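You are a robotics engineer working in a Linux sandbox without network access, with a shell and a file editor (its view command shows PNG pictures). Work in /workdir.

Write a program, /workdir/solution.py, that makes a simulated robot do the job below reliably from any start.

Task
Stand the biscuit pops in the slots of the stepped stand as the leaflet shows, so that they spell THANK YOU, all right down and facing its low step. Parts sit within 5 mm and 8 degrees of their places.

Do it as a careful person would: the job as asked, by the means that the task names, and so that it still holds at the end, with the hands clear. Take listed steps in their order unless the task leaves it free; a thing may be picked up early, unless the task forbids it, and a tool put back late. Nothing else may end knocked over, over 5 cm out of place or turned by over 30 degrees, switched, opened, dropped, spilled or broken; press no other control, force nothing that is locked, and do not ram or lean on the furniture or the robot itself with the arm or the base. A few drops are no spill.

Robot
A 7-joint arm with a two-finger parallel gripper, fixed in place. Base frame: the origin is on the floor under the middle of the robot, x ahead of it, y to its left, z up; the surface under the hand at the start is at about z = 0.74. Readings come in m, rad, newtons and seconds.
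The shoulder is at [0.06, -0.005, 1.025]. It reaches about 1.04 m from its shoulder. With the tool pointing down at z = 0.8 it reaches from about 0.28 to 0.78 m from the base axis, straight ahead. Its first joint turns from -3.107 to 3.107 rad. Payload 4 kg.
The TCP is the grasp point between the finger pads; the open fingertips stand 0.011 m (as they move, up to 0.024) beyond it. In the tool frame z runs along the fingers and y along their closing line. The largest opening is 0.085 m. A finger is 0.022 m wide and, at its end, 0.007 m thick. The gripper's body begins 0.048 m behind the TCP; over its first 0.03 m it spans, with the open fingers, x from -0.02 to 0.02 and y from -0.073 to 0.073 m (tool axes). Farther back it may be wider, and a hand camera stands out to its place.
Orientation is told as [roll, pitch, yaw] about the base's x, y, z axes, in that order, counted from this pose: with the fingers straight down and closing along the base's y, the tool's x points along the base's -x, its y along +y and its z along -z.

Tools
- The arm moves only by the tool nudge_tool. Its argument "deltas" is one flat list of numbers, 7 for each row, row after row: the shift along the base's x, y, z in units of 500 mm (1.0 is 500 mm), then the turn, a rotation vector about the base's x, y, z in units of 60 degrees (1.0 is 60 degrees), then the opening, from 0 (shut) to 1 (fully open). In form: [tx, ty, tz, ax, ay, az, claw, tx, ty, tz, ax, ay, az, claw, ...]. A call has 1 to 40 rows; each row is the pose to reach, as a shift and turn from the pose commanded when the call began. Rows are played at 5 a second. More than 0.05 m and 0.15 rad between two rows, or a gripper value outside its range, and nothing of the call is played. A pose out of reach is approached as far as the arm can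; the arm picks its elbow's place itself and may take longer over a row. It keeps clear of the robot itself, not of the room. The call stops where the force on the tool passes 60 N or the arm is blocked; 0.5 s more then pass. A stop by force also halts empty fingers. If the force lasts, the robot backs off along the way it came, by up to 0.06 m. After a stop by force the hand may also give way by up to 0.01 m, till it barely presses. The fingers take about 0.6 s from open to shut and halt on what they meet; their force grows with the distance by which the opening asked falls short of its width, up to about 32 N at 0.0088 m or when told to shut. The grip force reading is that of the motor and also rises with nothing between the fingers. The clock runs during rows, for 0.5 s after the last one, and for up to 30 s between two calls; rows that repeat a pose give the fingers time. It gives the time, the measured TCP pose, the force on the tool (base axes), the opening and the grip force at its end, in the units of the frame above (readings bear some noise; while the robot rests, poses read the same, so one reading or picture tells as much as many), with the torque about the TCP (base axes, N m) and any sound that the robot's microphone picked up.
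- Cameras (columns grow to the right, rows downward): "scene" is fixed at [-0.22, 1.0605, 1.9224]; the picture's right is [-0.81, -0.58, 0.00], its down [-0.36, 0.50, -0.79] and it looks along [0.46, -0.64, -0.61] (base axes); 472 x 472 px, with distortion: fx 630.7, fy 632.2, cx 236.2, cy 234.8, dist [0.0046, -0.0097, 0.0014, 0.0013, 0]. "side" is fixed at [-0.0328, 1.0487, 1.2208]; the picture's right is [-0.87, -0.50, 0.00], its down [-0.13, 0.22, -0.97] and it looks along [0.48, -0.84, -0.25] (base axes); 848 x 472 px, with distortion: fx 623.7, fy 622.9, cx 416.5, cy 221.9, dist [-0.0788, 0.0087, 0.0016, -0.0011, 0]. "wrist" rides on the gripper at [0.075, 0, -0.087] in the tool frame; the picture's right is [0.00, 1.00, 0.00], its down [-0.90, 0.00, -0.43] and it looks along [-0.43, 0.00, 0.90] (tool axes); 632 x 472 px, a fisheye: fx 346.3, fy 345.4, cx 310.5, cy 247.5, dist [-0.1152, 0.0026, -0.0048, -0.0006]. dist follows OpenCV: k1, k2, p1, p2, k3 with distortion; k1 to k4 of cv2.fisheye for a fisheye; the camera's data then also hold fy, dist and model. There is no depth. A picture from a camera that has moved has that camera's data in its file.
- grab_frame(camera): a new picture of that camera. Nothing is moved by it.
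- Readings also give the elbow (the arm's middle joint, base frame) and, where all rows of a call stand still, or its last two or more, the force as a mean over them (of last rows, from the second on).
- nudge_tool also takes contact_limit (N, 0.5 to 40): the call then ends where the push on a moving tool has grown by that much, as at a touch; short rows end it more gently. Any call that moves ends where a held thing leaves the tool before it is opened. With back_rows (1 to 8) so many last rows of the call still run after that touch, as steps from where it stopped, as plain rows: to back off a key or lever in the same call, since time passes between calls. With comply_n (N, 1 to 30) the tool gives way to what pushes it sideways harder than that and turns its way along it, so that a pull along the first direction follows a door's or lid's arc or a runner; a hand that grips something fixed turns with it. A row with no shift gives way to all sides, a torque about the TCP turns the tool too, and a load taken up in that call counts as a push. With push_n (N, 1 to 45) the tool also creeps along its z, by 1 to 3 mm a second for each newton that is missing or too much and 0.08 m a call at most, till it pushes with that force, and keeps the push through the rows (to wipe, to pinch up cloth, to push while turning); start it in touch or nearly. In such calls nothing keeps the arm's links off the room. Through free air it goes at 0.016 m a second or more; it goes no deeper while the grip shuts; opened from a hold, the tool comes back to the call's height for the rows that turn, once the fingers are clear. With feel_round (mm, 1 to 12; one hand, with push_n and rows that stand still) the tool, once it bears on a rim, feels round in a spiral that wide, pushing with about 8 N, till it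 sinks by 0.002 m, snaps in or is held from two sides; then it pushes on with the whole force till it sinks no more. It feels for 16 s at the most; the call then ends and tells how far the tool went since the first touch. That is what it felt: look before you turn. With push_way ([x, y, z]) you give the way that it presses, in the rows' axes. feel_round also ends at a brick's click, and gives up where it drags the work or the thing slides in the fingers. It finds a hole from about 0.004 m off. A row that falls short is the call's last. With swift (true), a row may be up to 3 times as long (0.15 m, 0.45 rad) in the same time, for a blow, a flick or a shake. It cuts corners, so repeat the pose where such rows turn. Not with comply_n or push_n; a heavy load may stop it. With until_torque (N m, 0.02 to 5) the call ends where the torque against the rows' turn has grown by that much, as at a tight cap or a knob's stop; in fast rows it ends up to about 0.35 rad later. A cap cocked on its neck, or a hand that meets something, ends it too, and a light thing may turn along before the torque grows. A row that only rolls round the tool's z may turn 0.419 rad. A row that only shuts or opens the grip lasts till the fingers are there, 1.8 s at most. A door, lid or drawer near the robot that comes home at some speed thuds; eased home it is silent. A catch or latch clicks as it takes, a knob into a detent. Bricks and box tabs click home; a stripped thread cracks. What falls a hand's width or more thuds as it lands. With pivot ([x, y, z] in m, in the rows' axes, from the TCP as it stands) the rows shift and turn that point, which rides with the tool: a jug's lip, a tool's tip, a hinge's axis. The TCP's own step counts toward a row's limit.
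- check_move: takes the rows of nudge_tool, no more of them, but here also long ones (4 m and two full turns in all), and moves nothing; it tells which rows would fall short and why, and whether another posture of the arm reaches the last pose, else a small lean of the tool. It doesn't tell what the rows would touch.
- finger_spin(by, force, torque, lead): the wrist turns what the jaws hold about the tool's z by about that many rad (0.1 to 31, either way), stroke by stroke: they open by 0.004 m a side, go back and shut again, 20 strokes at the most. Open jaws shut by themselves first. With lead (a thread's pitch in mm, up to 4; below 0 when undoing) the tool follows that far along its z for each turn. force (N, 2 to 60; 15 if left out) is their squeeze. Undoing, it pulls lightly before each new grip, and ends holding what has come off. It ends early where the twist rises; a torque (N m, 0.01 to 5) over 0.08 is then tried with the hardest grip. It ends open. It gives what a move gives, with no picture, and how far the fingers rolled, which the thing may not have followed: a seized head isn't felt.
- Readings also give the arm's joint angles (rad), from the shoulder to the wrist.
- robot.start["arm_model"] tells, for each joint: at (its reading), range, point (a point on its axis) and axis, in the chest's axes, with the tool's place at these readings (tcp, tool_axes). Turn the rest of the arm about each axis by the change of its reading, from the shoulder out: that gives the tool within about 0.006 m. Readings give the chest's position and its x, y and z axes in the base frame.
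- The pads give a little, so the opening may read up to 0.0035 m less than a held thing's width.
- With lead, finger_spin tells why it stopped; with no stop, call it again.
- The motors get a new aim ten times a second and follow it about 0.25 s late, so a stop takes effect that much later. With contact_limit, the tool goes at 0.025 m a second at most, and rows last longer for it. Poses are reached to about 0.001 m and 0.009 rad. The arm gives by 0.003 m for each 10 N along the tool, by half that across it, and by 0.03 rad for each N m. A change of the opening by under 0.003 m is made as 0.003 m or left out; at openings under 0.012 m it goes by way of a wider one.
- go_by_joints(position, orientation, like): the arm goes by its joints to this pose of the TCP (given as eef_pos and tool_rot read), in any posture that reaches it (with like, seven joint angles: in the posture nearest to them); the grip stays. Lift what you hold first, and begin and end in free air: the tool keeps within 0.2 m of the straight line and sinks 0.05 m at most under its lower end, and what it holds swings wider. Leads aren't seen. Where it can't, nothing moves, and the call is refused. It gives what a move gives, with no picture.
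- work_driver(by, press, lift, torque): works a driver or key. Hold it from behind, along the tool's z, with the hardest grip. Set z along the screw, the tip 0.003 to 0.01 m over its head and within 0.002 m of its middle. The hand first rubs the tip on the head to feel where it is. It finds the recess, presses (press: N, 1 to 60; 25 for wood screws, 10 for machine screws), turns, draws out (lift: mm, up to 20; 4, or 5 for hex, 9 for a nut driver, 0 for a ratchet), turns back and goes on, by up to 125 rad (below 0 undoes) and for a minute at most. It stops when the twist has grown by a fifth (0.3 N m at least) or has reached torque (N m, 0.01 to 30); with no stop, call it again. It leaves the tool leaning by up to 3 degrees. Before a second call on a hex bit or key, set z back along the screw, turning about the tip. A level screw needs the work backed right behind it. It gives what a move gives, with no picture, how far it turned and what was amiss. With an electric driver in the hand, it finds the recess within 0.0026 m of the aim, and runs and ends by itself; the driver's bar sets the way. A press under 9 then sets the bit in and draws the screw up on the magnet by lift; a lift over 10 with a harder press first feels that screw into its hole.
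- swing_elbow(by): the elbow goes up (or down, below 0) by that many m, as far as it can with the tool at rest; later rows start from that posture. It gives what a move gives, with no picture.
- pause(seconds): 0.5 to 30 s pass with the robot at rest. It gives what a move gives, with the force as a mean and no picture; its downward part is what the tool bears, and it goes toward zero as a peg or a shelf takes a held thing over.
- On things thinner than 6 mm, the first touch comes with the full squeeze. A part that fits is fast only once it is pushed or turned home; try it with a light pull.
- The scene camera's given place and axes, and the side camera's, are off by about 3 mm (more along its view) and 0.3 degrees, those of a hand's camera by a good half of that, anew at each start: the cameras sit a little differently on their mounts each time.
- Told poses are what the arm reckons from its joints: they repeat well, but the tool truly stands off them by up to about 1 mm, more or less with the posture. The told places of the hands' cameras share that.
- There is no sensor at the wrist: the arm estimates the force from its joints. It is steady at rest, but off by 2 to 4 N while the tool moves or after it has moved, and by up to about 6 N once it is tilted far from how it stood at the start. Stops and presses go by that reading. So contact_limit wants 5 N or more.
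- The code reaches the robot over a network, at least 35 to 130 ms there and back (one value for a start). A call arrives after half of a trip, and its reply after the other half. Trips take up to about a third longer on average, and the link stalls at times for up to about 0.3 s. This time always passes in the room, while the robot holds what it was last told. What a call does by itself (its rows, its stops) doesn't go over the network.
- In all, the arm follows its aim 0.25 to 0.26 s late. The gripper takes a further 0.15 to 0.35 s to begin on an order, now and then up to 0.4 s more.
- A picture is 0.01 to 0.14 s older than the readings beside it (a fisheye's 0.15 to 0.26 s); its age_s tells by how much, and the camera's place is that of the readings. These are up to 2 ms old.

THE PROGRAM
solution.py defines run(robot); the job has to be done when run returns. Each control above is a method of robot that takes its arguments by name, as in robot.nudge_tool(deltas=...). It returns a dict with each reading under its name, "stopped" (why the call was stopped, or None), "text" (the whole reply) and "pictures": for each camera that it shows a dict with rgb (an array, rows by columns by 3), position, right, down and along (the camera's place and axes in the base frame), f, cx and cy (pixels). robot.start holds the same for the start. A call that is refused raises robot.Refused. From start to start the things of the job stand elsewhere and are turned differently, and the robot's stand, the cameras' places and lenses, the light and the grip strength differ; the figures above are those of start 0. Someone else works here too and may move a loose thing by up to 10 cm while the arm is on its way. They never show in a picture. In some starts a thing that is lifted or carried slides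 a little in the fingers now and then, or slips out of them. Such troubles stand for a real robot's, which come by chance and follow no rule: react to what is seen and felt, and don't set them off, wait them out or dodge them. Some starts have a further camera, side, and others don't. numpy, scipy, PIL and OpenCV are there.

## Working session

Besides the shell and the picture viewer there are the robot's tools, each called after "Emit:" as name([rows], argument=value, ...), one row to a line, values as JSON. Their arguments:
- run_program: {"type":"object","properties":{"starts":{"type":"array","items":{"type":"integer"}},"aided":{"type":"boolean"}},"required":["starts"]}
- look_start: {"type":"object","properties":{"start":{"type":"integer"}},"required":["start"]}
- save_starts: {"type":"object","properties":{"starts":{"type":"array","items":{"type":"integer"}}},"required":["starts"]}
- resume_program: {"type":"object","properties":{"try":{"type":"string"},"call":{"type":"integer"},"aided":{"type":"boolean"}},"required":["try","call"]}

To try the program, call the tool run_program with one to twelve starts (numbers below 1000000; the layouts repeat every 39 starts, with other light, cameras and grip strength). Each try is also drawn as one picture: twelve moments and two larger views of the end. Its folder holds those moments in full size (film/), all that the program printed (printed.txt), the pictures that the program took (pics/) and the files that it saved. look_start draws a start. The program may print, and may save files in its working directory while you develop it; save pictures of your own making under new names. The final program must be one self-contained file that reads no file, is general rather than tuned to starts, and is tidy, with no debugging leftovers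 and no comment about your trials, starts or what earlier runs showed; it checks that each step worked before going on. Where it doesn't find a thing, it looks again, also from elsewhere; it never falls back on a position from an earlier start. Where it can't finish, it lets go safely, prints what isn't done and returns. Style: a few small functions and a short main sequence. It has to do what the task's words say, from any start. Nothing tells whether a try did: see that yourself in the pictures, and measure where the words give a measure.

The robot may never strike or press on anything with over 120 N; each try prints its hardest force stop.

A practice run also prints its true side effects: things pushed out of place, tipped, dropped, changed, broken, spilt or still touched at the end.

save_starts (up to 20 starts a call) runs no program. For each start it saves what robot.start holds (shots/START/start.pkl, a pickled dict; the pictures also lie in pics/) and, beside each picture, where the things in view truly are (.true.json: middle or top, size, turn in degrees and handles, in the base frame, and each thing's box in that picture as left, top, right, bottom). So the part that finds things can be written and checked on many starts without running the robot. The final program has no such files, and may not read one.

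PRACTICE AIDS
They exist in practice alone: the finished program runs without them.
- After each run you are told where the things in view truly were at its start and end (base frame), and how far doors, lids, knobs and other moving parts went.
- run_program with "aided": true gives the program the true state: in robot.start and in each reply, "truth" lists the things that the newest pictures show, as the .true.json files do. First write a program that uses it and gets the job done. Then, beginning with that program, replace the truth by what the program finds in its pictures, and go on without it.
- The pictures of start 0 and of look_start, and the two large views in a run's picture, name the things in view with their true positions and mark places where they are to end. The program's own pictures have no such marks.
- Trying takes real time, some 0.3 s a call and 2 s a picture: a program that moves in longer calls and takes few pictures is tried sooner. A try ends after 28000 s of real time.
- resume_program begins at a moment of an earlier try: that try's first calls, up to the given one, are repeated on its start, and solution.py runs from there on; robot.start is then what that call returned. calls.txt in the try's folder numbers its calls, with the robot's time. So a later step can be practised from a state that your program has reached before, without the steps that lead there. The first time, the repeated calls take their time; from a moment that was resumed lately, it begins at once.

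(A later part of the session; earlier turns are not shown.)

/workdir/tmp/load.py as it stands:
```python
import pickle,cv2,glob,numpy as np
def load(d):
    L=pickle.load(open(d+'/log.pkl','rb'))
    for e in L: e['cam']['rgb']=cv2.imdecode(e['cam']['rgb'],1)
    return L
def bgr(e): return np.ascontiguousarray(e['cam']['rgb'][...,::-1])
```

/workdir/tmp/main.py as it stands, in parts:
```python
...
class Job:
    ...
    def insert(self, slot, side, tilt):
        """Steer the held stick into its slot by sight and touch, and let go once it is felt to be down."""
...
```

Emit:
run_program(starts=[24,25,27,28], aided=true)

```text
start 24: the program ran to its end; ended at 1237 s after 543 calls; force stops 0; side effects: none; picture: runs/037_start24/film.png
truly, at the start (base frame, m): stepped stand middle [0.664, -0.006, 0.795], turned -79.0 degrees; teddy biscuit pop middle [0.671, 0.315, 0.794], turned -97.0 degrees; flower biscuit pop middle [0.708, -0.363, 0.793], turned -75.0 degrees; teddy biscuit pop middle [0.612, -0.298, 0.794], turned -75.0 degrees; letter t biscuit pop middle [0.591, 0.296, 0.794], turned -97.0 degrees; letter h biscuit pop middle [0.656, 0.2, 0.794], turned -97.0 degrees; letter a biscuit pop middle [0.677, -0.251, 0.794], turned -75.0 degrees; letter n biscuit pop middle [0.626, -0.355, 0.794], turned -75.0 degrees; letter k biscuit pop middle [0.676, 0.373, 0.794], turned -97.0 degrees; heart biscuit pop middle [0.598, 0.353, 0.793], turned -97.0 degrees; letter y biscuit pop middle [0.596, -0.243, 0.794], turned -75.0 degrees; letter o biscuit pop middle [0.663, 0.258, 0.794], turned -97.0 degrees; letter u biscuit pop middle [0.584, 0.238, 0.794], turned -97.0 degrees; heart biscuit pop middle [0.693, -0.307, 0.793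], turned -75.0 degrees
truly, at the end (base frame, m): stepped stand middle [0.664, -0.006, 0.795], turned -79.0 degrees; teddy biscuit pop middle [0.727, -0.075, 0.876], turned -79.0 degrees; flower biscuit pop middle [0.551, -0.271, 0.745], turned 39.0 degrees; teddy biscuit pop middle [0.695, 0.083, 0.876], turned -77.0 degrees; letter t biscuit pop middle [0.639, 0.099, 0.836], turned -79.0 degrees; letter h biscuit pop middle [0.65, 0.047, 0.836], turned -79.0 degrees; letter a biscuit pop middle [0.661, -0.006, 0.836], turned -79.0 degrees; letter n biscuit pop middle [0.671, -0.059, 0.836], turned -79.0 degrees; letter k biscuit pop middle [0.681, -0.112, 0.836], turned -79.0 degrees; heart biscuit pop middle [0.633, -0.122, 0.795], turned -79.0 degrees; letter y biscuit pop middle [0.601, 0.037, 0.796], turned -79.0 degrees; letter o biscuit pop middle [0.611, -0.016, 0.796], turned -79.0 degrees; letter u biscuit pop middle [0.622, -0.069, 0.796], turned -79.0 degrees; heart biscuit pop middle [0.591, 0.09, 0.795], turned -79.0 degrees
[90s] flower: INJECTED DROP at [ 0.59 -0.24  0.95]
[206s] found flower ([0.534, -0.25], 129, np.True_) 
[216s] flower: something is in the fingers' way
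[326s] found flower ([0.534, -0.25], 129, np.True_) 
[337s] flower: something is in the fingers' way
[443s] found flower ([0.534, -0.25], 129, np.True_) 
[453s] flower: something is in the fingers' way
[564s] found flower ([0.534, -0.25], 129, np.True_) 
[574s] flower: something is in the fingers' way
[942s] heart: INJECTED DROP at [ 0.55 -0.03  0.95]
[1037s] found heart ([0.575, -0.06], -92, np.True_) 
[1231s] Not in place: flower

start 25: the program ran to its end; ended at 1838 s after 804 calls; force stops 0; side effects: none; picture: runs/037_start25/film.png
truly, at the start (base frame, m): stepped stand middle [0.654, 0.002, 0.795], turned -97.0 degrees; teddy biscuit pop middle [0.701, 0.314, 0.794], turned -90.0 degrees; flower biscuit pop middle [0.693, -0.367, 0.793], turned -84.0 degrees; teddy biscuit pop middle [0.608, -0.288, 0.794], turned -84.0 degrees; letter t biscuit pop middle [0.624, 0.285, 0.794], turned -90.0 degrees; letter h biscuit pop middle [0.7, 0.198, 0.794], turned -90.0 degrees; letter a biscuit pop middle [0.68, -0.251, 0.794], turned -84.0 degrees; letter n biscuit pop middle [0.613, -0.346, 0.794], turned -84.0 degrees; letter k biscuit pop middle [0.7, 0.372, 0.794], turned -90.0 degrees; heart biscuit pop middle [0.625, 0.343, 0.793], turned -90.0 degrees; letter y biscuit pop middle [0.602, -0.23, 0.794], turned -84.0 degrees; letter o biscuit pop middle [0.7, 0.256, 0.794], turned -90.0 degrees; letter u biscuit pop middle [0.624, 0.227, 0.794], turned -90.0 degrees; heart biscuit pop middle [0.687, -0.309, 0.793], turned -84.0 degrees
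truly, at the end (base frame, m): stepped stand middle [0.654, 0.002, 0.795], turned -96.0 degrees; teddy biscuit pop middle [0.692, -0.081, 0.876], turned -97.0 degrees; flower biscuit pop middle [0.701, -0.003, 0.875], turned -96.0 degrees; teddy biscuit pop middle [0.709, 0.078, 0.876], turned -97.0 degrees; letter t biscuit pop middle [0.662, 0.109, 0.836], turned -96.0 degrees; letter h biscuit pop middle [0.656, 0.056, 0.836], turned -96.0 degrees; letter a biscuit pop middle [0.65, 0.002, 0.836], turned -96.0 degrees; letter n biscuit pop middle [0.647, -0.052, 0.836], turned -96.0 degrees; letter k biscuit pop middle [0.64, -0.103, 0.836], turned -96.0 degrees; heart biscuit pop middle [0.59, -0.1, 0.795], turned -96.0 degrees; letter y biscuit pop middle [0.606, 0.062, 0.796], turned -96.0 degrees; letter o biscuit pop middle [0.6, 0.008, 0.796], turned -96.0 degrees; letter u biscuit pop middle [0.594, -0.046, 0.796], turned -96.0 degrees; heart biscuit pop middle [0.613, 0.115, 0.795], turned -96.0 degrees
[133s] teddy: INJECTED DROP at [ 0.53 -0.03  0.96]
[232s] found teddy ([0.491, -0.18], 102, np.False_) 
[485s] A: stopped in row 5: the held thing left the tool; the commanded pose is now the measured one
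[593s] K: stopped in row 15: the held thing left the tool; the commanded pose is now the measured one
[682s] found K ([0.466, -0.001], -103, np.False_) 
[820s] K: stopped in row 5: the held thing left the tool; the commanded pose is now the measured one
[960s] found K None []
[1052s] Y: INJECTED DROP at [ 0.51 -0.15  0.96]
[1174s] found Y ([0.443, -0.281], 85, np.False_) 
[1310s] Y: something is in the fingers' way
[1451s] found Y None []
[1478s] Y: stopped in row 6: the held thing left the tool; the commanded pose is now the measured one
[1571s] found Y ([0.609, 0.048], -6, np.False_) 
[1832s] All pops stand in their slots.

start 27: the program ran to its end; ended at 903 s after 417 calls; force stops 0; side effects: none; picture: runs/037_start27/film.png
truly, at the start (base frame, m): stepped stand middle [0.6, 0.046, 0.795], turned -98.0 degrees; teddy biscuit pop middle [0.634, 0.358, 0.794], turned -103.0 degrees; flower biscuit pop middle [0.628, -0.32, 0.793], turned -92.0 degrees; teddy biscuit pop middle [0.555, -0.23, 0.794], turned -92.0 degrees; letter t biscuit pop middle [0.552, 0.347, 0.794], turned -103.0 degrees; letter h biscuit pop middle [0.607, 0.245, 0.794], turned -103.0 degrees; letter a biscuit pop middle [0.631, -0.204, 0.794], turned -92.0 degrees; letter n biscuit pop middle [0.552, -0.288, 0.794], turned -92.0 degrees; letter k biscuit pop middle [0.646, 0.415, 0.794], turned -103.0 degrees; heart biscuit pop middle [0.566, 0.403, 0.793], turned -103.0 degrees; letter y biscuit pop middle [0.556, -0.172, 0.794], turned -92.0 degrees; letter o biscuit pop middle [0.62, 0.302, 0.794], turned -103.0 degrees; letter u biscuit pop middle [0.54, 0.29, 0.794], turned -103.0 degrees; heart biscuit pop middle [0.63, -0.262, 0.793], turned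 -92.0 degrees; waiting block middle [0.595, -0.246, 0.754], turned -92.0 degrees
truly, at the end (base frame, m): stepped stand middle [0.6, 0.046, 0.795], turned -98.0 degrees; teddy biscuit pop middle [0.636, -0.04, 0.876], turned -98.0 degrees; flower biscuit pop middle [0.647, 0.04, 0.875], turned -98.0 degrees; teddy biscuit pop middle [0.657, 0.119, 0.876], turned -98.0 degrees; letter t biscuit pop middle [0.611, 0.154, 0.836], turned -98.0 degrees; letter h biscuit pop middle [0.604, 0.1, 0.836], turned -98.0 degrees; letter a biscuit pop middle [0.599, 0.047, 0.836], turned -98.0 degrees; letter n biscuit pop middle [0.589, -0.007, 0.836], turned -98.0 degrees; letter k biscuit pop middle [0.582, -0.06, 0.836], turned -98.0 degrees; heart biscuit pop middle [0.562, 0.16, 0.795], turned -98.0 degrees; letter y biscuit pop middle [0.554, 0.107, 0.796], turned -98.0 degrees; letter o biscuit pop middle [0.547, 0.053, 0.796], turned -98.0 degrees; letter u biscuit pop middle [0.539, 0.0, 0.796], turned -98.0 degrees; heart biscuit pop middle [0.512, 0.079, 0.754], turned -162.0 degrees; waiting block middle [0.595, -0.246, 0.754], turned -92.0 degrees
[87s] flower: stopped in row 8: the held thing left the tool; the commanded pose is now the measured one
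[200s] found flower ([0.355, -0.297], 172, np.False_) 
[592s] heart: INJECTED DROP at [ 0.47 -0.05  0.96]
[867s] found heart None [('heart bi', [0.512, 0.079, 0.754], -162.0, 78)]
[867s] heart: no such pop is in sight
[891s] Not in place: heart

start 28: the program ran to its end; ended at 1112 s after 493 calls; force stops 0; side effects: none; picture: runs/037_start28/film.png
truly, at the start (base frame, m): stepped stand middle [0.563, -0.04, 0.795], turned -90.0 degrees; teddy biscuit pop middle [0.622, 0.274, 0.794], turned -85.0 degrees; flower biscuit pop middle [0.621, -0.419, 0.793], turned -98.0 degrees; teddy biscuit pop middle [0.557, -0.322, 0.794], turned -98.0 degrees; letter t biscuit pop middle [0.548, 0.239, 0.794], turned -85.0 degrees; letter h biscuit pop middle [0.631, 0.158, 0.794], turned -85.0 degrees; letter a biscuit pop middle [0.635, -0.304, 0.794], turned -98.0 degrees; letter n biscuit pop middle [0.548, -0.38, 0.794], turned -98.0 degrees; letter k biscuit pop middle [0.616, 0.332, 0.794], turned -85.0 degrees; heart biscuit pop middle [0.544, 0.296, 0.793], turned -85.0 degrees; letter y biscuit pop middle [0.564, -0.265, 0.794], turned -98.0 degrees; letter o biscuit pop middle [0.626, 0.216, 0.794], turned -85.0 degrees; letter u biscuit pop middle [0.553, 0.181, 0.794], turned -85.0 degrees; heart biscuit pop middle [0.628, -0.361, 0.793], turned -98.0 degrees; waiting block middle [0.595, -0.342, 0.754], turned -98.0 degrees
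truly, at the end (base frame, m): stepped stand middle [0.563, -0.04, 0.795], turned -90.0 degrees; teddy biscuit pop middle [0.611, -0.118, 0.876], turned -90.0 degrees; flower biscuit pop middle [0.61, -0.04, 0.875], turned -90.0 degrees; teddy biscuit pop middle [0.61, 0.04, 0.876], turned -90.0 degrees; letter t biscuit pop middle [0.56, 0.068, 0.836], turned -90.0 degrees; letter h biscuit pop middle [0.563, 0.014, 0.836], turned -90.0 degrees; letter a biscuit pop middle [0.56, -0.041, 0.836], turned -90.0 degrees; letter n biscuit pop middle [0.56, -0.094, 0.836], turned -90.0 degrees; letter k biscuit pop middle [0.56, -0.148, 0.836], turned -90.0 degrees; heart biscuit pop middle [0.511, -0.149, 0.795], turned -90.0 degrees; letter y biscuit pop middle [0.509, 0.013, 0.796], turned -90.0 degrees; letter o biscuit pop middle [0.516, -0.041, 0.796], turned 90.0 degrees; letter u biscuit pop middle [0.51, -0.095, 0.796], turned -90.0 degrees; heart biscuit pop middle [0.51, 0.068, 0.795], turned -90.0 degrees; drying block middle [0.589, 0.242, 0.754], turned -85.0 degrees
[278s] K: INJECTED DROP at [0.44 0.01 0.96]
[371s] found K ([0.371, 0.023], -100, np.False_) 
[605s] O: INJECTED DROP at [0.44 0.18 0.96]
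[732s] found O ([0.382, 0.202], 177, np.False_) 
[831s] O: a pose is out of reach
[983s] found O None []
[983s] O: no such pop is in sight
[1100s] Not in place: O
```

```bash
cd /workdir; grep -n "PRINT" runs/037_start24/out.txt | head; awk '/PRINT found flower/{c++} c==1' runs/037_start24/out.txt | head -14 | cut -c1-260; echo ......; grep -n -B22 -A6 "PRINT O: a pose" runs/037_start28/out.txt | cut -c1-260
```

```text
64:PRINT flower: INJECTED DROP at [ 0.59 -0.24  0.95]
130:PRINT found flower ([0.534, -0.25], 129, np.True_) 
136:PRINT flower: something is in the fingers' way
196:PRINT found flower ([0.534, -0.25], 129, np.True_) 
202:PRINT flower: something is in the fingers' way
256:PRINT found flower ([0.534, -0.25], 129, np.True_) 
262:PRINT flower: something is in the fingers' way
322:PRINT found flower ([0.534, -0.25], 129, np.True_) 
328:PRINT flower: something is in the fingers' way
636:PRINT heart: INJECTED DROP at [ 0.55 -0.03  0.95]
PRINT found flower ([0.534, -0.25], 129, np.True_) 
  #88 t209.5 move 13 p [0.5662, -0.2897, 0.8735] F [0.5, -0.6, 0.5] T [0.05, 0.29, 0.13] o 0.0216 0.0 j [-0.84, 0.9, -0.69, 1.21, 0.57, 1.22, 2.41]  
  #89 t213.8 move 20 p [0.5655, -0.2908, 0.7945] F [-2.2, -1.8, 0.7] T [0.22, -0.24, -0.01] o 0.0216 0.2 j [-0.84, 1.0, -0.65, 1.29, 0.62, 1.05, 2.37] stopped in row 18: the force on the tool changed by as much as was asked; the commanded pose now lies on the 
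FEEL touch_down 18.5
  #90 t215.6 move 20 p [0.5667, -0.2904, 0.7942] F [-1.8, -1.1, 1.7] T [0.26, -0.14, 0.0] o 0.0216 0.1 j [-0.84, 1.0, -0.65, 1.28, 0.62, 1.05, 2.37] stopped in row 6: the force on the tool changed by as much as was asked; the commanded pose now lies on the row
FEEL touch_down 36.2
PRINT flower: something is in the fingers' way
  #91 t216.8 move 3 p [0.5666, -0.2906, 0.7944] F [-2.8, -1.8, 2.1] T [0.31, -0.15, 0.02] o 0.0216 0.1 j [-0.83, 1.0, -0.64, 1.28, 0.62, 1.06, 2.37]  
  #92 t218.0 move 3 p [0.5671, -0.2904, 0.8295] F [0.1, 1.7, 0.3] T [-0.14, 0.14, -0.04] o 0.0216 0.0 j [-0.84, 0.96, -0.66, 1.25, 0.59, 1.12, 2.39]  
  #93 t222.7 move 20 p [0.4858, -0.1297, 1.0239] F [-1.1, 1.2, 0.6] T [-0.05, -0.15, -0.01] o 0.0216 0.0 j [-0.51, 0.37, -0.29, 1.49, 0.09, 1.3, 0.36]  
  #94 t226.7 move 17 p [0.4202, 0.0004, 1.0802] F [-0.9, 0.5, 0.7] T [-0.05, -0.06, -0.04] o 0.0216 0.0 j [-0.11, 0.11, -0.12, 1.63, 0.01, 1.39, -1.58]  
  #95 t227.6 joints [0.4204, 0.0004, 1.08] None
  #96 PIC 26 is_set fill
POPS (0.006, 0.003)
......
537-  #364 PIC 78 look_from looks_down
538-LYING 0.41 [0.3805 0.0017 0.74   1.5643]
539-LYING 0.75 [0.38   0.0023 0.74   1.5577]
540-  #365 t795.2 move 20 p [0.38, -0.0266, 0.9555] F [-0.9, 1.6, 0.9] T [-0.11, -0.2, 0.19] o 0.0221 0.2 j [0.37, 0.36, -0.14, 2.01, 0.67, 1.25, -1.59]  
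541-  #366 t798.2 move 12 p [0.3792, -0.0257, 0.8722] F [0.4, 1.4, 1.6] T [0.12, -0.13, 0.03] o 0.0221 0.0 j [0.65, 0.72, 0.05, 2.04, 0.77, 1.18, -2.79]  
542-  #367 t802.8 move 20 p [0.3795, -0.0257, 0.7746] F [-0.1, 1.3, 2.3] T [0.24, -0.09, 0.06] o 0.0221 0.0 j [0.83, 0.99, 0.31, 2.03, 0.66, 0.88, -2.79]  
543-FEEL touch_down -0.2
544-  #368 t805.8 move 13 p [0.3795, -0.0251, 0.7627] F [-0.2, 0.5, 2.8] T [0.2, -0.15, 0.22] o 0.0221 0.0 j [0.87, 1.03, 0.35, 2.02, 0.62, 0.84, -2.76] stopped in row 12: the force on the tool changed by as much as was asked; the commanded pose now lies on th
545-FEEL touch_down 5.9
546-  #369 t807.0 move 3 p [0.3797, -0.0261, 0.7632] F [-0.4, 1.0, 1.5] T [0.09, -0.05, 0.21] o 0.0221 0.0 j [0.86, 1.02, 0.35, 2.02, 0.62, 0.84, -2.75]  
547-  #370 t808.5 move 3 p [0.3797, -0.0261, 0.7633] F [-0.4, 0.8, 1.4] T [0.1, -0.05, 0.21] o 0.0141 0.1 j [0.86, 1.02, 0.35, 2.02, 0.62, 0.84, -2.75]  
548-  #371 t810.1 move 3 p [0.3798, -0.0261, 0.7632] F [-0.4, 1.0, 1.3] T [0.07, -0.05, 0.21] o 0.0099 0.1 j [0.86, 1.02, 0.35, 2.02, 0.62, 0.84, -2.75]  
549-  #372 t811.3 move 3 p [0.3798, -0.0261, 0.7633] F [-0.3, 0.9, 1.5] T [0.1, -0.04, 0.2] o 0.0141 0.2 j [0.86, 1.02, 0.35, 2.02, 0.62, 0.84, -2.75]  
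550-  #373 t812.9 move 3 p [0.3798, -0.0261, 0.7633] F [-0.6, 0.9, 1.3] T [0.09, -0.06, 0.23] o 0.0096 2.8 j [0.86, 1.02, 0.35, 2.02, 0.62, 0.84, -2.75]  
551-  #374 t814.6 move 6 p [0.3792, -0.0259, 0.7925] F [-0.1, 1.3, 0.0] T [0.0, -0.17, 0.32] o 0.0096 2.5 j [0.86, 0.95, 0.36, 2.04, 0.62, 0.89, -2.71]  
552-  #375 t815.6 move 2 p [0.3792, -0.0259, 0.7925] F [-0.1, 1.4, 0.2] T [0.0, -0.17, 0.34] o 0.0096 3.0 j [0.86, 0.95, 0.36, 2.04, 0.62, 0.89, -2.71]  
553-  #376 t821.1 move 20 p [0.4435, -0.0414, 0.9544] F [-1.0, 1.9, 0.5] T [-0.19, -0.17, -0.12] o 0.0096 2.4 j [2.17, 0.01, 2.49, 2.44, -1.0, 0.23, -1.87]  
554-  #377 t823.9 move 7 p [0.4976, -0.0405, 0.8281] F [-1.1, 0.9, 0.8] T [-0.17, -0.17, -0.01] o 0.0096 2.5 j [2.18, -0.83, 2.07, 2.48, -0.84, -0.73, -1.94]  
555-  #378 t827.5 move 15 p [0.4979, -0.0409, 0.8] F [-0.8, 1.2, 1.2] T [-0.1, -0.13, 0.01] o 0.0096 2.7 j [2.22, -0.94, 2.12, 2.49, -0.74, -0.83, -1.99]  
556-FEEL rescue -0.4
557-  #379 t829.1 move 3 p [0.4979, -0.0409, 0.8] F [-1.2, 1.2, 1.7] T [-0.09, -0.14, 0.01] o 0.0224 0.1 j [2.22, -0.94, 2.12, 2.49, -0.74, -0.83, -1.99]  
558-  #380 t831.1 move 4 p [0.4761, -0.0409, 0.8318] F [-0.6, 2.4, 0.2] T [-0.36, -0.18, -0.15] o 0.0224 0.1 j [2.38, -0.59, 2.48, 2.53, -0.36, -0.52, -2.46]  
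559:PRINT O: a pose is out of reach
560-  #381 t832.3 move 3 p [0.4761, -0.041, 0.8316] F [-0.6, 2.1, 0.2] T [-0.33, -0.18, -0.13] o 0.0224 0.1 j [2.38, -0.59, 2.48, 2.53, -0.36, -0.52, -2.46]  
561-  #382 t833.4 move 3 p [0.4762, -0.0411, 0.8672] F [0.1, 1.8, -0.4] T [-0.21, -0.05, -0.17] o 0.0224 0.1 j [2.33, -0.44, 2.44, 2.5, -0.42, -0.34, -2.45]  
562-  #383 t838.9 move 20 p [0.4198, -0.0004, 1.0797] F [-1.2, 0.9, 0.1] T [-0.07, -0.23, 0.09] o 0.0224 0.1 j [0.86, 0.17, 1.03, 1.64, -0.14, 1.42, -1.38]  
563-  #384 t839.7 move 1 p [0.4198, -0.0004, 1.0797] F [-0.9, 0.8, 0.1] T [-0.07, -0.18, 0.09] o 0.0224 0.2 j [0.86, 0.17, 1.03, 1.64, -0.14, 1.42, -1.38]  
564-  #385 t843.4 joints [0.4203, -0.0005, 1.0803] None
565-  #386 PIC 79 is_set fill
```

```bash
cd /workdir && grep -n -B16 -A3 "PRINT Y: something" runs/037_start25/out.txt | cut -c1-260; echo ....; grep -n -B12 "PRINT K: stopped in row 5" runs/037_start25/out.txt | cut -c1-260; echo ....;  grep -n -B12 "PRINT Y: stopped in row 6" runs/037_start25/out.txt | cut -c1-260
```

```text
802-  #562 t1282.1 move 3 p [0.554, 0.068, 0.8922] F [1.7, 0.4, -0.6] T [-0.15, -0.04, 0.2] o 0.0216 0.0 j [0.2, 0.4, -0.09, 2.18, 1.63, 0.25, 1.2]  
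803-  #563 t1287.0 move 20 p [0.4822, 0.0359, 1.0159] F [0.4, 0.9, 0.5] T [-0.05, -0.01, 0.1] o 0.0216 0.0 j [-0.14, 0.12, -0.31, 1.89, 0.16, 0.84, 0.55]  
804-  #564 t1291.5 move 20 p [0.42, -0.0004, 1.0794] F [0.6, 0.7, 0.2] T [0.05, -0.05, -0.03] o 0.0216 0.0 j [-0.05, 0.12, -0.05, 1.62, 0.0, 1.4, -1.57]  
805-  #565 t1292.5 move 2 p [0.4201, -0.0004, 1.0795] F [0.5, 0.6, 0.1] T [0.04, -0.06, -0.04] o 0.0216 0.0 j [-0.05, 0.12, -0.05, 1.62, 0.0, 1.4, -1.57]  
806-  #566 t1293.4 joints [0.4201, -0.0004, 1.0795] None
807-GRIP 1 0.0
808-  #567 t1298.0 move 20 p [0.5149, 0.0543, 0.9823] F [0.1, 1.9, 0.2] T [-0.24, 0.02, 0.14] o 0.0216 0.2 j [-0.22, 0.46, -0.51, 1.54, 0.24, 1.21, 0.47]  
809-  #568 t1300.7 move 11 p [0.6132, 0.0613, 0.8852] F [-0.3, 1.8, 0.3] T [-0.2, -0.31, 0.06] o 0.0216 0.1 j [-0.19, 0.8, -0.57, 1.32, 0.43, 1.15, 1.04]  
810-  #569 t1302.9 move 8 p [0.6142, 0.0617, 0.8624] F [0.7, 1.1, 1.5] T [-0.06, -0.22, -0.03] o 0.0216 0.1 j [-0.18, 0.82, -0.55, 1.35, 0.45, 1.08, 1.02] stopped in row 8: the force on the tool changed by as much as was asked; the commanded pose now lies on t
811-FEEL transfer 12.4
812-  #570 t1304.3 move 4 p [0.6083, 0.061, 0.8791] F [0.5, 0.8, -0.7] T [-0.13, -0.19, 0.04] o 0.0216 0.1 j [-0.18, 0.8, -0.56, 1.34, 0.43, 1.13, 1.03]  
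813-  #571 t1306.5 move 7 p [0.6088, 0.0612, 0.8572] F [1.2, 0.9, 0.7] T [-0.27, 0.03, 0.2] o 0.0216 0.2 j [-0.18, 0.82, -0.54, 1.37, 0.45, 1.07, 1.01] stopped in row 7: the force on the tool changed by as much as was asked; the commanded pose now lies on the 
814-FEEL transfer 7.2
815-  #572 t1307.8 move 4 p [0.6167, 0.0603, 0.8791] F [-0.7, 2.0, 0.6] T [-0.31, -0.22, 0.02] o 0.0216 0.0 j [-0.18, 0.82, -0.56, 1.3, 0.43, 1.16, 1.05]  
816-  #573 t1309.6 move 7 p [0.6176, 0.0609, 0.8651] F [1.5, 3.0, 3.4] T [-0.4, -0.04, 0.14] o 0.0216 0.1 j [-0.18, 0.83, -0.55, 1.32, 0.44, 1.12, 1.04] stopped in row 6: the force on the tool changed by as much as was asked; the commanded pose now lies on the
817-FEEL transfer 15.1
818:PRINT Y: something is in the fingers' way
819-  #574 t1310.8 move 3 p [0.6169, 0.0612, 0.8649] F [1.7, 3.1, 4.3] T [-0.45, -0.06, 0.07] o 0.0216 0.0 j [-0.18, 0.83, -0.55, 1.31, 0.44, 1.12, 1.04]  
820-  #575 t1311.9 move 3 p [0.617, 0.0609, 0.8999] F [0.9, 2.5, 0.8] T [-0.42, -0.15, 0.19] o 0.0216 0.1 j [-0.18, 0.79, -0.56, 1.26, 0.42, 1.2, 1.06]  
821-  #576 t1316.5 move 20 p [0.4558, 0.0207, 1.0414] F [0.3, 1.6, 0.4] T [-0.45, -0.15, 0.07] o 0.0216 0.1 j [-0.09, 0.22, -0.17, 1.62, 0.04, 1.29, -0.74]  
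....
519-  #369 t804.8 move 20 p [0.4196, 0.0001, 1.0802] F [1.1, 0.1, -0.8] T [0.07, -0.2, 0.05] o 0.0216 0.2 j [0.25, 0.11, 0.29, 1.63, -0.04, 1.4, -1.52]  
520-  #370 t805.6 move 1 p [0.4196, 0.0001, 1.0802] F [1.1, 0.1, -0.8] T [0.08, -0.21, 0.05] o 0.0216 0.0 j [0.25, 0.11, 0.29, 1.63, -0.04, 1.4, -1.52]  
521-  #371 t807.5 joints [0.4201, -0.0004, 1.0798] None
522-GRIP -1 0.0
523-  #372 t810.9 move 14 p [0.6441, -0.1055, 0.9253] F [0.0, 1.3, 0.2] T [-0.25, -0.18, 0.1] o 0.0216 0.0 j [-0.18, 0.77, 0.01, 1.09, -0.01, 1.28, -1.49]  
524-  #373 t813.0 move 8 p [0.6445, -0.1055, 0.8896] F [1.3, 2.6, 0.0] T [-0.59, 0.06, -0.02] o 0.0216 0.1 j [-0.18, 0.8, 0.01, 1.15, -0.01, 1.19, -1.49]  
525-FEEL transfer -0.4
526-  #374 t814.6 move 3 p [0.6446, -0.1055, 0.8909] F [1.4, 2.7, -0.5] T [-0.47, 0.06, -0.07] o 0.0136 0.0 j [-0.18, 0.8, 0.01, 1.15, -0.01, 1.2, -1.49]  
527-  #375 t816.2 move 3 p [0.6446, -0.1055, 0.8909] F [1.5, 2.8, -0.5] T [-0.49, 0.07, -0.05] o 0.0108 8.0 j [-0.18, 0.8, 0.01, 1.15, -0.01, 1.2, -1.49]  
528-  #376 t817.3 move 3 p [0.6446, -0.1055, 0.8909] F [1.4, 2.7, -0.5] T [-0.48, 0.06, -0.06] o 0.0136 0.2 j [-0.18, 0.8, 0.01, 1.15, -0.01, 1.2, -1.49]  
529-  #377 t818.9 move 3 p [0.6446, -0.1055, 0.8909] F [1.4, 2.7, -0.4] T [-0.49, 0.08, -0.05] o 0.0108 12.4 j [-0.18, 0.8, 0.01, 1.15, -0.01, 1.2, -1.49]  
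530-  #378 t820.2 move 6 p [0.6446, -0.1056, 0.9259] F [2.0, 1.3, -1.0] T [-0.36, 0.14, 0.11] o 0.0053 0.0 j [-0.19, 0.77, -0.01, 1.09, -0.0, 1.28, -1.5] stopped in row 5: the held thing left the tool; the commanded pose is now the measured one 
531:PRINT K: stopped in row 5: the held thing left the tool; the commanded pose is now the measured one
....
889-  #618 t1461.7 move 20 p [0.5252, 0.1381, 0.9686] F [1.0, 2.3, 0.3] T [-0.28, -0.12, -0.08] o 0.0216 0.1 j [-0.16, 0.6, -0.76, 1.46, 0.42, 1.25, 0.16]  
890-  #619 t1464.4 move 11 p [0.613, 0.0601, 0.8853] F [0.9, 1.7, 0.9] T [-0.14, -0.09, 0.22] o 0.0216 0.1 j [-0.3, 0.87, -0.82, 1.32, 0.64, 1.22, 0.9]  
891-  #620 t1466.6 move 8 p [0.6144, 0.0601, 0.8631] F [0.7, 1.3, 2.8] T [-0.17, -0.24, 0.17] o 0.0216 0.1 j [-0.3, 0.9, -0.8, 1.34, 0.66, 1.17, 0.89] stopped in row 8: the force on the tool changed by as much as was asked; the commanded pose now lies on the r
892-FEEL transfer 13.1
893-  #621 t1468.0 move 4 p [0.6081, 0.0617, 0.8788] F [1.5, 0.5, -0.6] T [0.03, -0.07, 0.08] o 0.0216 0.1 j [-0.29, 0.87, -0.81, 1.33, 0.64, 1.21, 0.89]  
894-  #622 t1469.9 move 7 p [0.6074, 0.0619, 0.8489] F [1.1, 1.4, 0.6] T [-0.14, 0.07, 0.01] o 0.0216 0.0 j [-0.28, 0.91, -0.78, 1.37, 0.66, 1.14, 0.87]  
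895-FEEL transfer -1.1
896-  #623 t1471.5 move 3 p [0.608, 0.0617, 0.8492] F [1.5, 1.0, 0.9] T [-0.14, 0.08, 0.06] o 0.0136 0.5 j [-0.28, 0.91, -0.78, 1.37, 0.66, 1.14, 0.87]  
897-  #624 t1473.1 move 3 p [0.6088, 0.0616, 0.8494] F [3.1, 0.9, 0.7] T [-0.34, -0.25, 0.05] o 0.0115 10.7 j [-0.28, 0.91, -0.78, 1.37, 0.66, 1.14, 0.87]  
898-  #625 t1474.9 move 6 p [0.6079, 0.0619, 0.884] F [0.3, 1.5, -1.3] T [-0.3, 0.0, 0.06] o 0.0108 9.4 j [-0.29, 0.86, -0.8, 1.33, 0.62, 1.21, 0.9]  
899-  #626 t1476.2 move 3 p [0.5777, 0.0652, 0.9542] F [0.3, 1.4, 0.2] T [-0.29, -0.25, -0.03] o 0.0108 10.1 j [-0.33, 0.74, -0.88, 1.34, 0.56, 1.33, 0.91]  
900-  #627 t1477.7 move 20 p [0.5395, 0.0691, 0.9538] F [1.3, 1.3, 2.2] T [-0.16, -0.15, 0.09] o 0.0064 0.0 j [-0.32, 0.63, -0.79, 1.48, 0.46, 1.23, 0.54] stopped in row 6: the held thing left the tool; the commanded pose is now the measured one THUD
901:PRINT Y: stopped in row 6: the held thing left the tool; the commanded pose is now the measured one
```

```bash
cd /workdir && sed -n 64,131p runs/037_start24/out.txt | grep -v " move " | cut -c1-420
```

```text
PRINT flower: INJECTED DROP at [ 0.59 -0.24  0.95]
  #49 t101.9 joints [0.4198, -0.0003, 1.0802] None
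  #50 PIC 10 is_set fill
POPS (0.006, 0.003)
  #52 PIC 11 look_from <genexpr>
POPS (0.006, 0.003)
  #55 PIC 12 look_from <genexpr>
POPS (0.006, 0.003)
  #57 PIC 13 look_from survey
POPS (0.12, 0.16) heart:0.66(heart,[-0.8 -1. ],-1,tilt2) A:0.62(a,[-1.1 -0.6],-1,tilt2) N:0.56(n,[-1.3 -0.9],0,tilt2) Y:0.52(y,[-1.2 -0.9],0,tilt2) flower:0.42(flower,[38.2 -9.2],-153,tilt90)
  #59 PIC 14 look_from find_standing
POPS (0.006, 0.006)
  #62 PIC 15 look_from survey
POPS (0.12, 0.16) H:0.70(h,[-1.6 -0.4],-0,tilt2) heart:0.66(heart,[-1.4 -0.5],2,tilt2) teddy:0.60(teddy,[-0.4 -0.6],2,tilt2) T:0.62(t,[-1.5  0.8],1,tilt2) K:0.58(k,[-2.4  0. ],4,tilt2) O:0.49(o,[-1.6  0.2],0,tilt2) U:0.54(u,[-1.8  0.1],1,tilt2)
  #65 PIC 16 look_from find_standing
POPS (0.006, 0.006)
  #67 PIC 17 look_from survey
POPS (0.12, 0.16) N:0.63(n,[-1.7 -0.9],3,tilt2) Y:0.47(y,[-1.8 -0.7],1,tilt2) flower:0.42(flower,[ 52.  -19.2],-118,tilt90)
  #69 PIC 18 look_from find_standing
POPS (0.006, 0.006)
  #72 PIC 19 look_from survey
POPS (0.12, 0.16) heart:0.66(heart,[-1.1 -0.3],0,tilt2) T:0.63(t,[-1.1 -0.2],2,tilt2) U:0.46(u,[-1.8 -0.2],-1,tilt2)
  #75 PIC 20 look_from find_standing
POPS (0.006, 0.006)
  #77 PIC 21 look_from survey
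POPS (0.12, 0.16) heart:0.69(heart,[-0.5 -0.9],-1,tilt2) N:0.62(n,[-1.2 -0.7],1,tilt2) A:0.65(a,[-1.1 -0.6],1,tilt2)
  #80 PIC 22 look_from survey
POPS (0.12, 0.16) teddy:0.62(teddy,[ 0.  -0.5],2,tilt2) O:0.50(o,[-1.1 -0.1],0,tilt2) K:0.63(k,[-1.7  0.5],3,tilt2) T:0.49(t,[-0.5  0.4],1,tilt2) heart:0.54(heart,[-0.7  0.2],1,tilt2)
  #83 PIC 23 look_from find_lying
LYING 0.27 [ 0.6351  0.1317  0.74   -2.9191]
LYING 0.35 [0.2669 0.0097 0.74   0.6218]
  #85 PIC 24 look_from find_lying
LYING 0.64 [ 0.5344 -0.2486  0.74    2.2187]
LYING 0.74 [ 0.5305 -0.247   0.74    2.2646]
  #87 PIC 25 look_from looks_down
LYING 0.75 [ 0.5337 -0.2496  0.74    2.2515]
LYING 0.72 [ 0.5337 -0.2453  0.768   2.2253]
LYING 0.84 [ 0.5335 -0.2498  0.74    2.258 ]
LYING 0.68 [ 0.5329 -0.245   0.768   2.2384]
FOUND flower [array([ 0.5337, -0.2496,  0.74  ,  2.2515]), np.True_] [('flower b', [0.551, -0.271, 0.745], 39.0, 90)]
PRINT found flower ([0.534, -0.25], 129, np.True_) 
```

View /workdir/runs/037_start27/film.png

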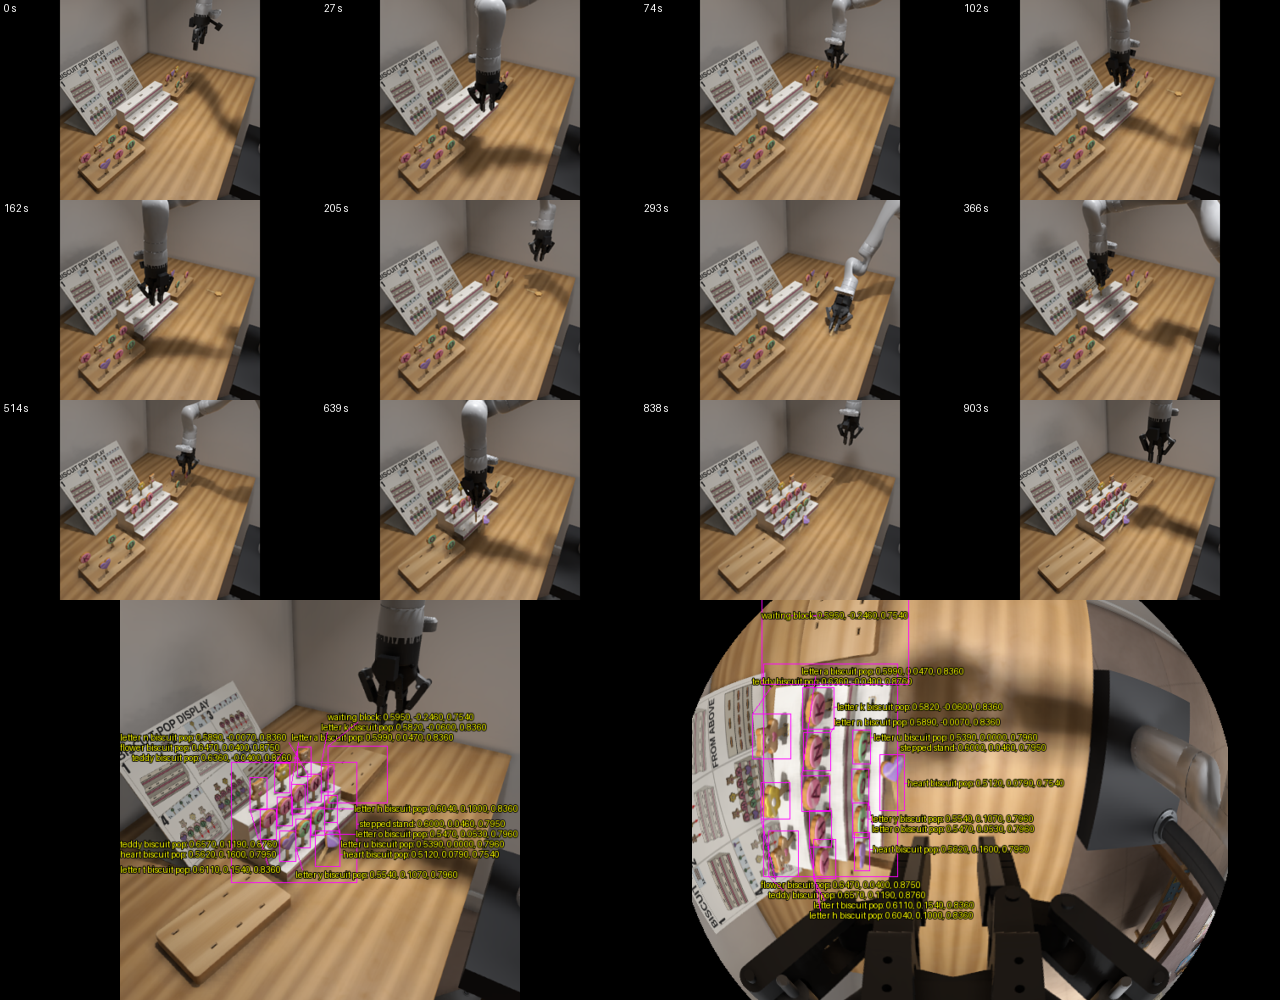

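```bash
cd /workdir && awk '/=== FILL 12/{c=1} c' runs/037_start27/out.txt | grep -v " move " | cut -c1-200 | head -70; cat tmp/ev.py
```

```text
=== FILL 12 heart None
  #368 PIC 75 look_from survey
POPS (0.12, 0.16)
  #371 PIC 76 look_from survey
POPS (0.12, 0.16)
  #374 PIC 77 look_from survey
POPS (0.12, 0.16)
  #377 PIC 78 look_from survey
POPS (0.12, 0.16)
  #380 PIC 79 look_from survey
POPS (0.12, 0.16)
  #383 PIC 80 look_from survey
POPS (0.12, 0.16)
  #385 PIC 81 look_from find_lying
LYING 0.47 [0.5994 0.1659 0.74   1.3221]
LYING 0.44 [ 0.5753  0.1503  0.74   -2.0682]
  #388 PIC 82 look_from find_lying
LYING 0.41 [ 0.5418 -0.131   0.74    1.4661]
LYING 0.37 [ 0.5744  0.0157  0.74   -1.6755]
  #390 PIC 83 look_from find_lying
LYING 0.44 [ 0.2272 -0.2998  0.74    0.0327]
LYING 0.37 [ 0.5467 -0.1139  0.74    1.4399]
  #392 PIC 84 look_from find_lying
LYING 0.36 [ 0.669  -0.2974  0.74    1.4988]
LYING 0.31 [ 0.4299 -0.4659  0.74    1.4923]
  #395 PIC 85 look_from find_lying
LYING 0.4 [ 0.6687  0.1884  0.74   -0.3534]
LYING 0.43 [0.5627 0.0346 0.74   1.7802]
  #397 PIC 86 look_from find_lying
LYING 0.38 [ 0.6745  0.3774  0.74   -1.813 ]
LYING 0.38 [ 0.4478  0.439   0.74   -1.5381]
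  #399 PIC 87 look_from find_lying
LYING 0.4 [ 0.6726  0.3686  0.74   -1.8522]
LYING 0.36 [0.6942 0.4574 0.74   1.3352]
FOUND heart None [('heart bi', [0.512, 0.079, 0.754], -162.0, 78)]
PRINT found heart None [('heart bi', [0.512, 0.079, 0.754], -162.0, 78)]
PRINT heart: no such pop is in sight
  #401 PIC 88 look_from run
POPS (0.006, 0.003) teddy:0.52(teddy,[-0.4  0.7],0,tilt3)
POPS (0.006, 0.003) flower:0.68(flower,[-2.   0.3],8,tilt3)
POPS (0.006, 0.003) teddy:0.46(teddy,[0.3 0.3],-1,tilt3)
POPS (0.006, 0.003) T:0.61(t,[-1.3  1.1],2,tilt3)
POPS (0.006, 0.003) H:0.65(h,[-0.7  0.6],0,tilt3)
POPS (0.006, 0.003) A:0.65(a,[-3.7  0.6],1,tilt2)
POPS (0.006, 0.003) N:0.65(n,[-0.8  0.2],5,tilt3)
POPS (0.006, 0.003) K:0.60(k,[-1.2  1.9],-2,tilt3)
POPS (0.006, 0.003) heart:0.52(heart,[-0.5  0. ],3,tilt3)
POPS (0.006, 0.003)
  #402 PIC 89 is_set run
POPS (0.006, 0.003)
  #404 PIC 90 look_from <genexpr>
POPS (0.006, 0.003) Y:0.56(y,[-1.1  0.2],3,tilt3)
POPS (0.006, 0.003)
  #405 PIC 91 is_set run
POPS (0.006, 0.003) O:0.60(o,[-0.4 -0. ],0,tilt3)
POPS (0.006, 0.003)
  #406 PIC 92 is_set run
POPS (0.006, 0.003) U:0.62(u,[-1.5 -0.2],0,tilt3)
POPS (0.006, 0.003)
  #407 PIC 93 is_set run
POPS (0.006, 0.003)
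  #409 PIC 94 look_from <genexpr>
POPS (0.006, 0.003)
  #412 PIC 95 look_from <genexpr>
POPS (0.006, 0.003)
PRINT Not in place: heart
  #417 t902.7 joints [0.4201, -0.0003, 1.0801] None
import sys; sys.path.insert(0,'tmp')
from load import *
import main; from main import *
import pickle,os,glob
np.set_printoptions(precision=2,suppress=True,linewidth=200)
def nm(t): 
    n=t['name'].replace(' biscuit pop','').replace('letter ',''); return n.upper() if len(n)==1 else n
def cases():
    if os.path.exists('/workdir/tmp/cases.pkl'): return pickle.load(open('/workdir/tmp/cases.pkl','rb'))
    C=[]
    for r in sorted(glob.glob('/workdir/runs/00[89]*')+glob.glob('/workdir/runs/010*')):
        L=load(r); cnt={}
        for i,e in enumerate(L):
            tag=e['tag']
            if tag.split()[0] not in('front','placed','final','survey','look','is_set','look_from') or 'find_lying' in tag or 'find_slot' in tag or 'look_down' in tag: continue
            if 'fy' not in e['cam'] or len(e['cam']['dist'])!=4: continue
            cnt[tag]=cnt.get(tag,0)+1
            if cnt[tag]>30: continue
            C.append((r[14:],i,tag,e['cam'],e.get('mount',np.zeros(6)),e['truth'],np.array(e['state']['eef_pos'])))
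    pickle.dump(C,open('/workdir/tmp/cases.pkl','wb')); return C
def standing(c,name=None):
    for t in (c[5].values() if isinstance(c[5],dict) else c[5] or []):
        if 'pop' in t['name'] and t['tilt']<8 and (name is None or nm(t)==name):
            z=t['foot_top_z'][0]+STICK
            p=np.r_[t['centre'][:2],z,radians(t['yaw']+90)]; p[3]=(p[3]+pi/2)%pi-pi/2
            o=offset_from(p,np.array(c[3]['position']))
            if -0.3<o[0]<-0.085 and abs(o[1])<0.2: yield t,p,o
```

```bash
cd /workdir && cat tmp/load.py; python3 - <<'E'
import sys; sys.path.insert(0,'tmp')
from ev import *
L=load('runs/037_start27')
ims=[L[i]['cam']['rgb'] for i in (81,85)]
im=np.concatenate(ims,1)
cv2.imwrite('tmp/v.png',cv2.resize(im,None,fx=1.4,fy=1.4)[...,::-1])
E
grep -h "held thing left" runs/*/out.txt | grep -v PRINT | cut -c1-60,140-330 | head -40; grep -l "held thing left" runs/*/out.txt
```

```text
import pickle,cv2,glob,numpy as np
def load(d):
    L=pickle.load(open(d+'/log.pkl','rb'))
    for e in L: e['cam']['rgb']=cv2.imdecode(e['cam']['rgb'],1)
    return L
def bgr(e): return np.ascontiguousarray(e['cam']['rgb'][...,::-1])
stopped in row 5: the held thing left the tool; the commande
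stopped in row 12: the held thing left the tool; the command
  #270 t626.3 move 3 p [0.3801, -0.0276, 0.7638] F [0.8, 2.8.84, -2.76] stopped in row 3: the held thing left the tool; the commanded pose is now the measured one 
  #515 t1271.9 move 20 p [0.4429, -0.1989, 0.9543] F [-0.2, , 1.08, 1.78] stopped in row 10: the held thing left the tool; the commanded pose is now the measured one THUD
  #708 t1734.6 move 7 p [0.5007, 0.0145, 0.8377] F [-2.4, -00.64, 0.82] stopped in row 7: the held thing left the tool; the commanded pose is now the measured one 
  #162 t304.7 go 20 p [0.5227, -0.0056, 0.9552] F [-0.9, 1.3.12, -1.68] stopped in row 13: the held thing left the tool; the commanded pose is now the measured one THUD
  #44 t91.9 go 17 p [0.4838, -0.1262, 0.9555] F [1.8, -0.6,  1.48] stopped in row 12: the held thing left the tool; the commanded pose is now the measured one THUD
  #86 t171.4 go 5 p [0.6207, 0.0483, 0.9327] F [-1.1, -0.7, 1.75] stopped in row 3: the held thing left the tool; the commanded pose is now the measured one THUD
  #229 t422.4 go 16 p [0.4829, -0.1133, 0.9541] F [0.8, -1.3-1.22] stopped in row 12: the held thing left the tool; the commanded pose is now the measured one THUD
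  #321 t613.4 go 20 p [0.4889, -0.1832, 0.9552] F [0.5, -2.211, -1.07] stopped in row 17: the held thing left the tool; the commanded pose is now the measured one THUD
  #155 t296.7 go 6 p [0.6267, -0.3539, 0.8834] F [-0.4, -0.5, 2.14] stopped in row 4: the held thing left the tool; the commanded pose is now the measured one 
  #411 t955.8 go 16 p [0.5198, 0.1053, 0.9559] F [-2.3, 0.6,, -1.84] stopped in row 9: the held thing left the tool; the commanded pose is now the measured one THUD
  #223 t485.0 move 6 p [0.681, -0.2514, 0.8836] F [2.1, 1.0,54, 1.76] stopped in row 5: the held thing left the tool; the commanded pose is now the measured one 
  #282 t593.2 move 20 p [0.5273, -0.049, 0.9549] F [1.8, 2.31.13, -1.36] stopped in row 15: the held thing left the tool; the commanded pose is now the measured one THUD
  #378 t820.2 move 6 p [0.6446, -0.1056, 0.9259] F [2.0, 1.3.28, -1.5] stopped in row 5: the held thing left the tool; the commanded pose is now the measured one 
  #627 t1477.7 move 20 p [0.5395, 0.0691, 0.9538] F [1.3, 1.1.23, 0.54] stopped in row 6: the held thing left the tool; the commanded pose is now the measured one THUD
  #43 t87.1 move 20 p [0.4368, -0.2579, 0.9549] F [-0.2, 1.8.22, 1.62] stopped in row 8: the held thing left the tool; the commanded pose is now the measured one THUD
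runs/008_start16/out.txt
runs/009_start8/out.txt
runs/023_start106/out.txt
runs/030_start16/out.txt
runs/030_start18/out.txt
runs/031_start16/out.txt
runs/031_start18/out.txt
runs/036_start24/out.txt
runs/037_start25/out.txt
runs/037_start27/out.txt
```

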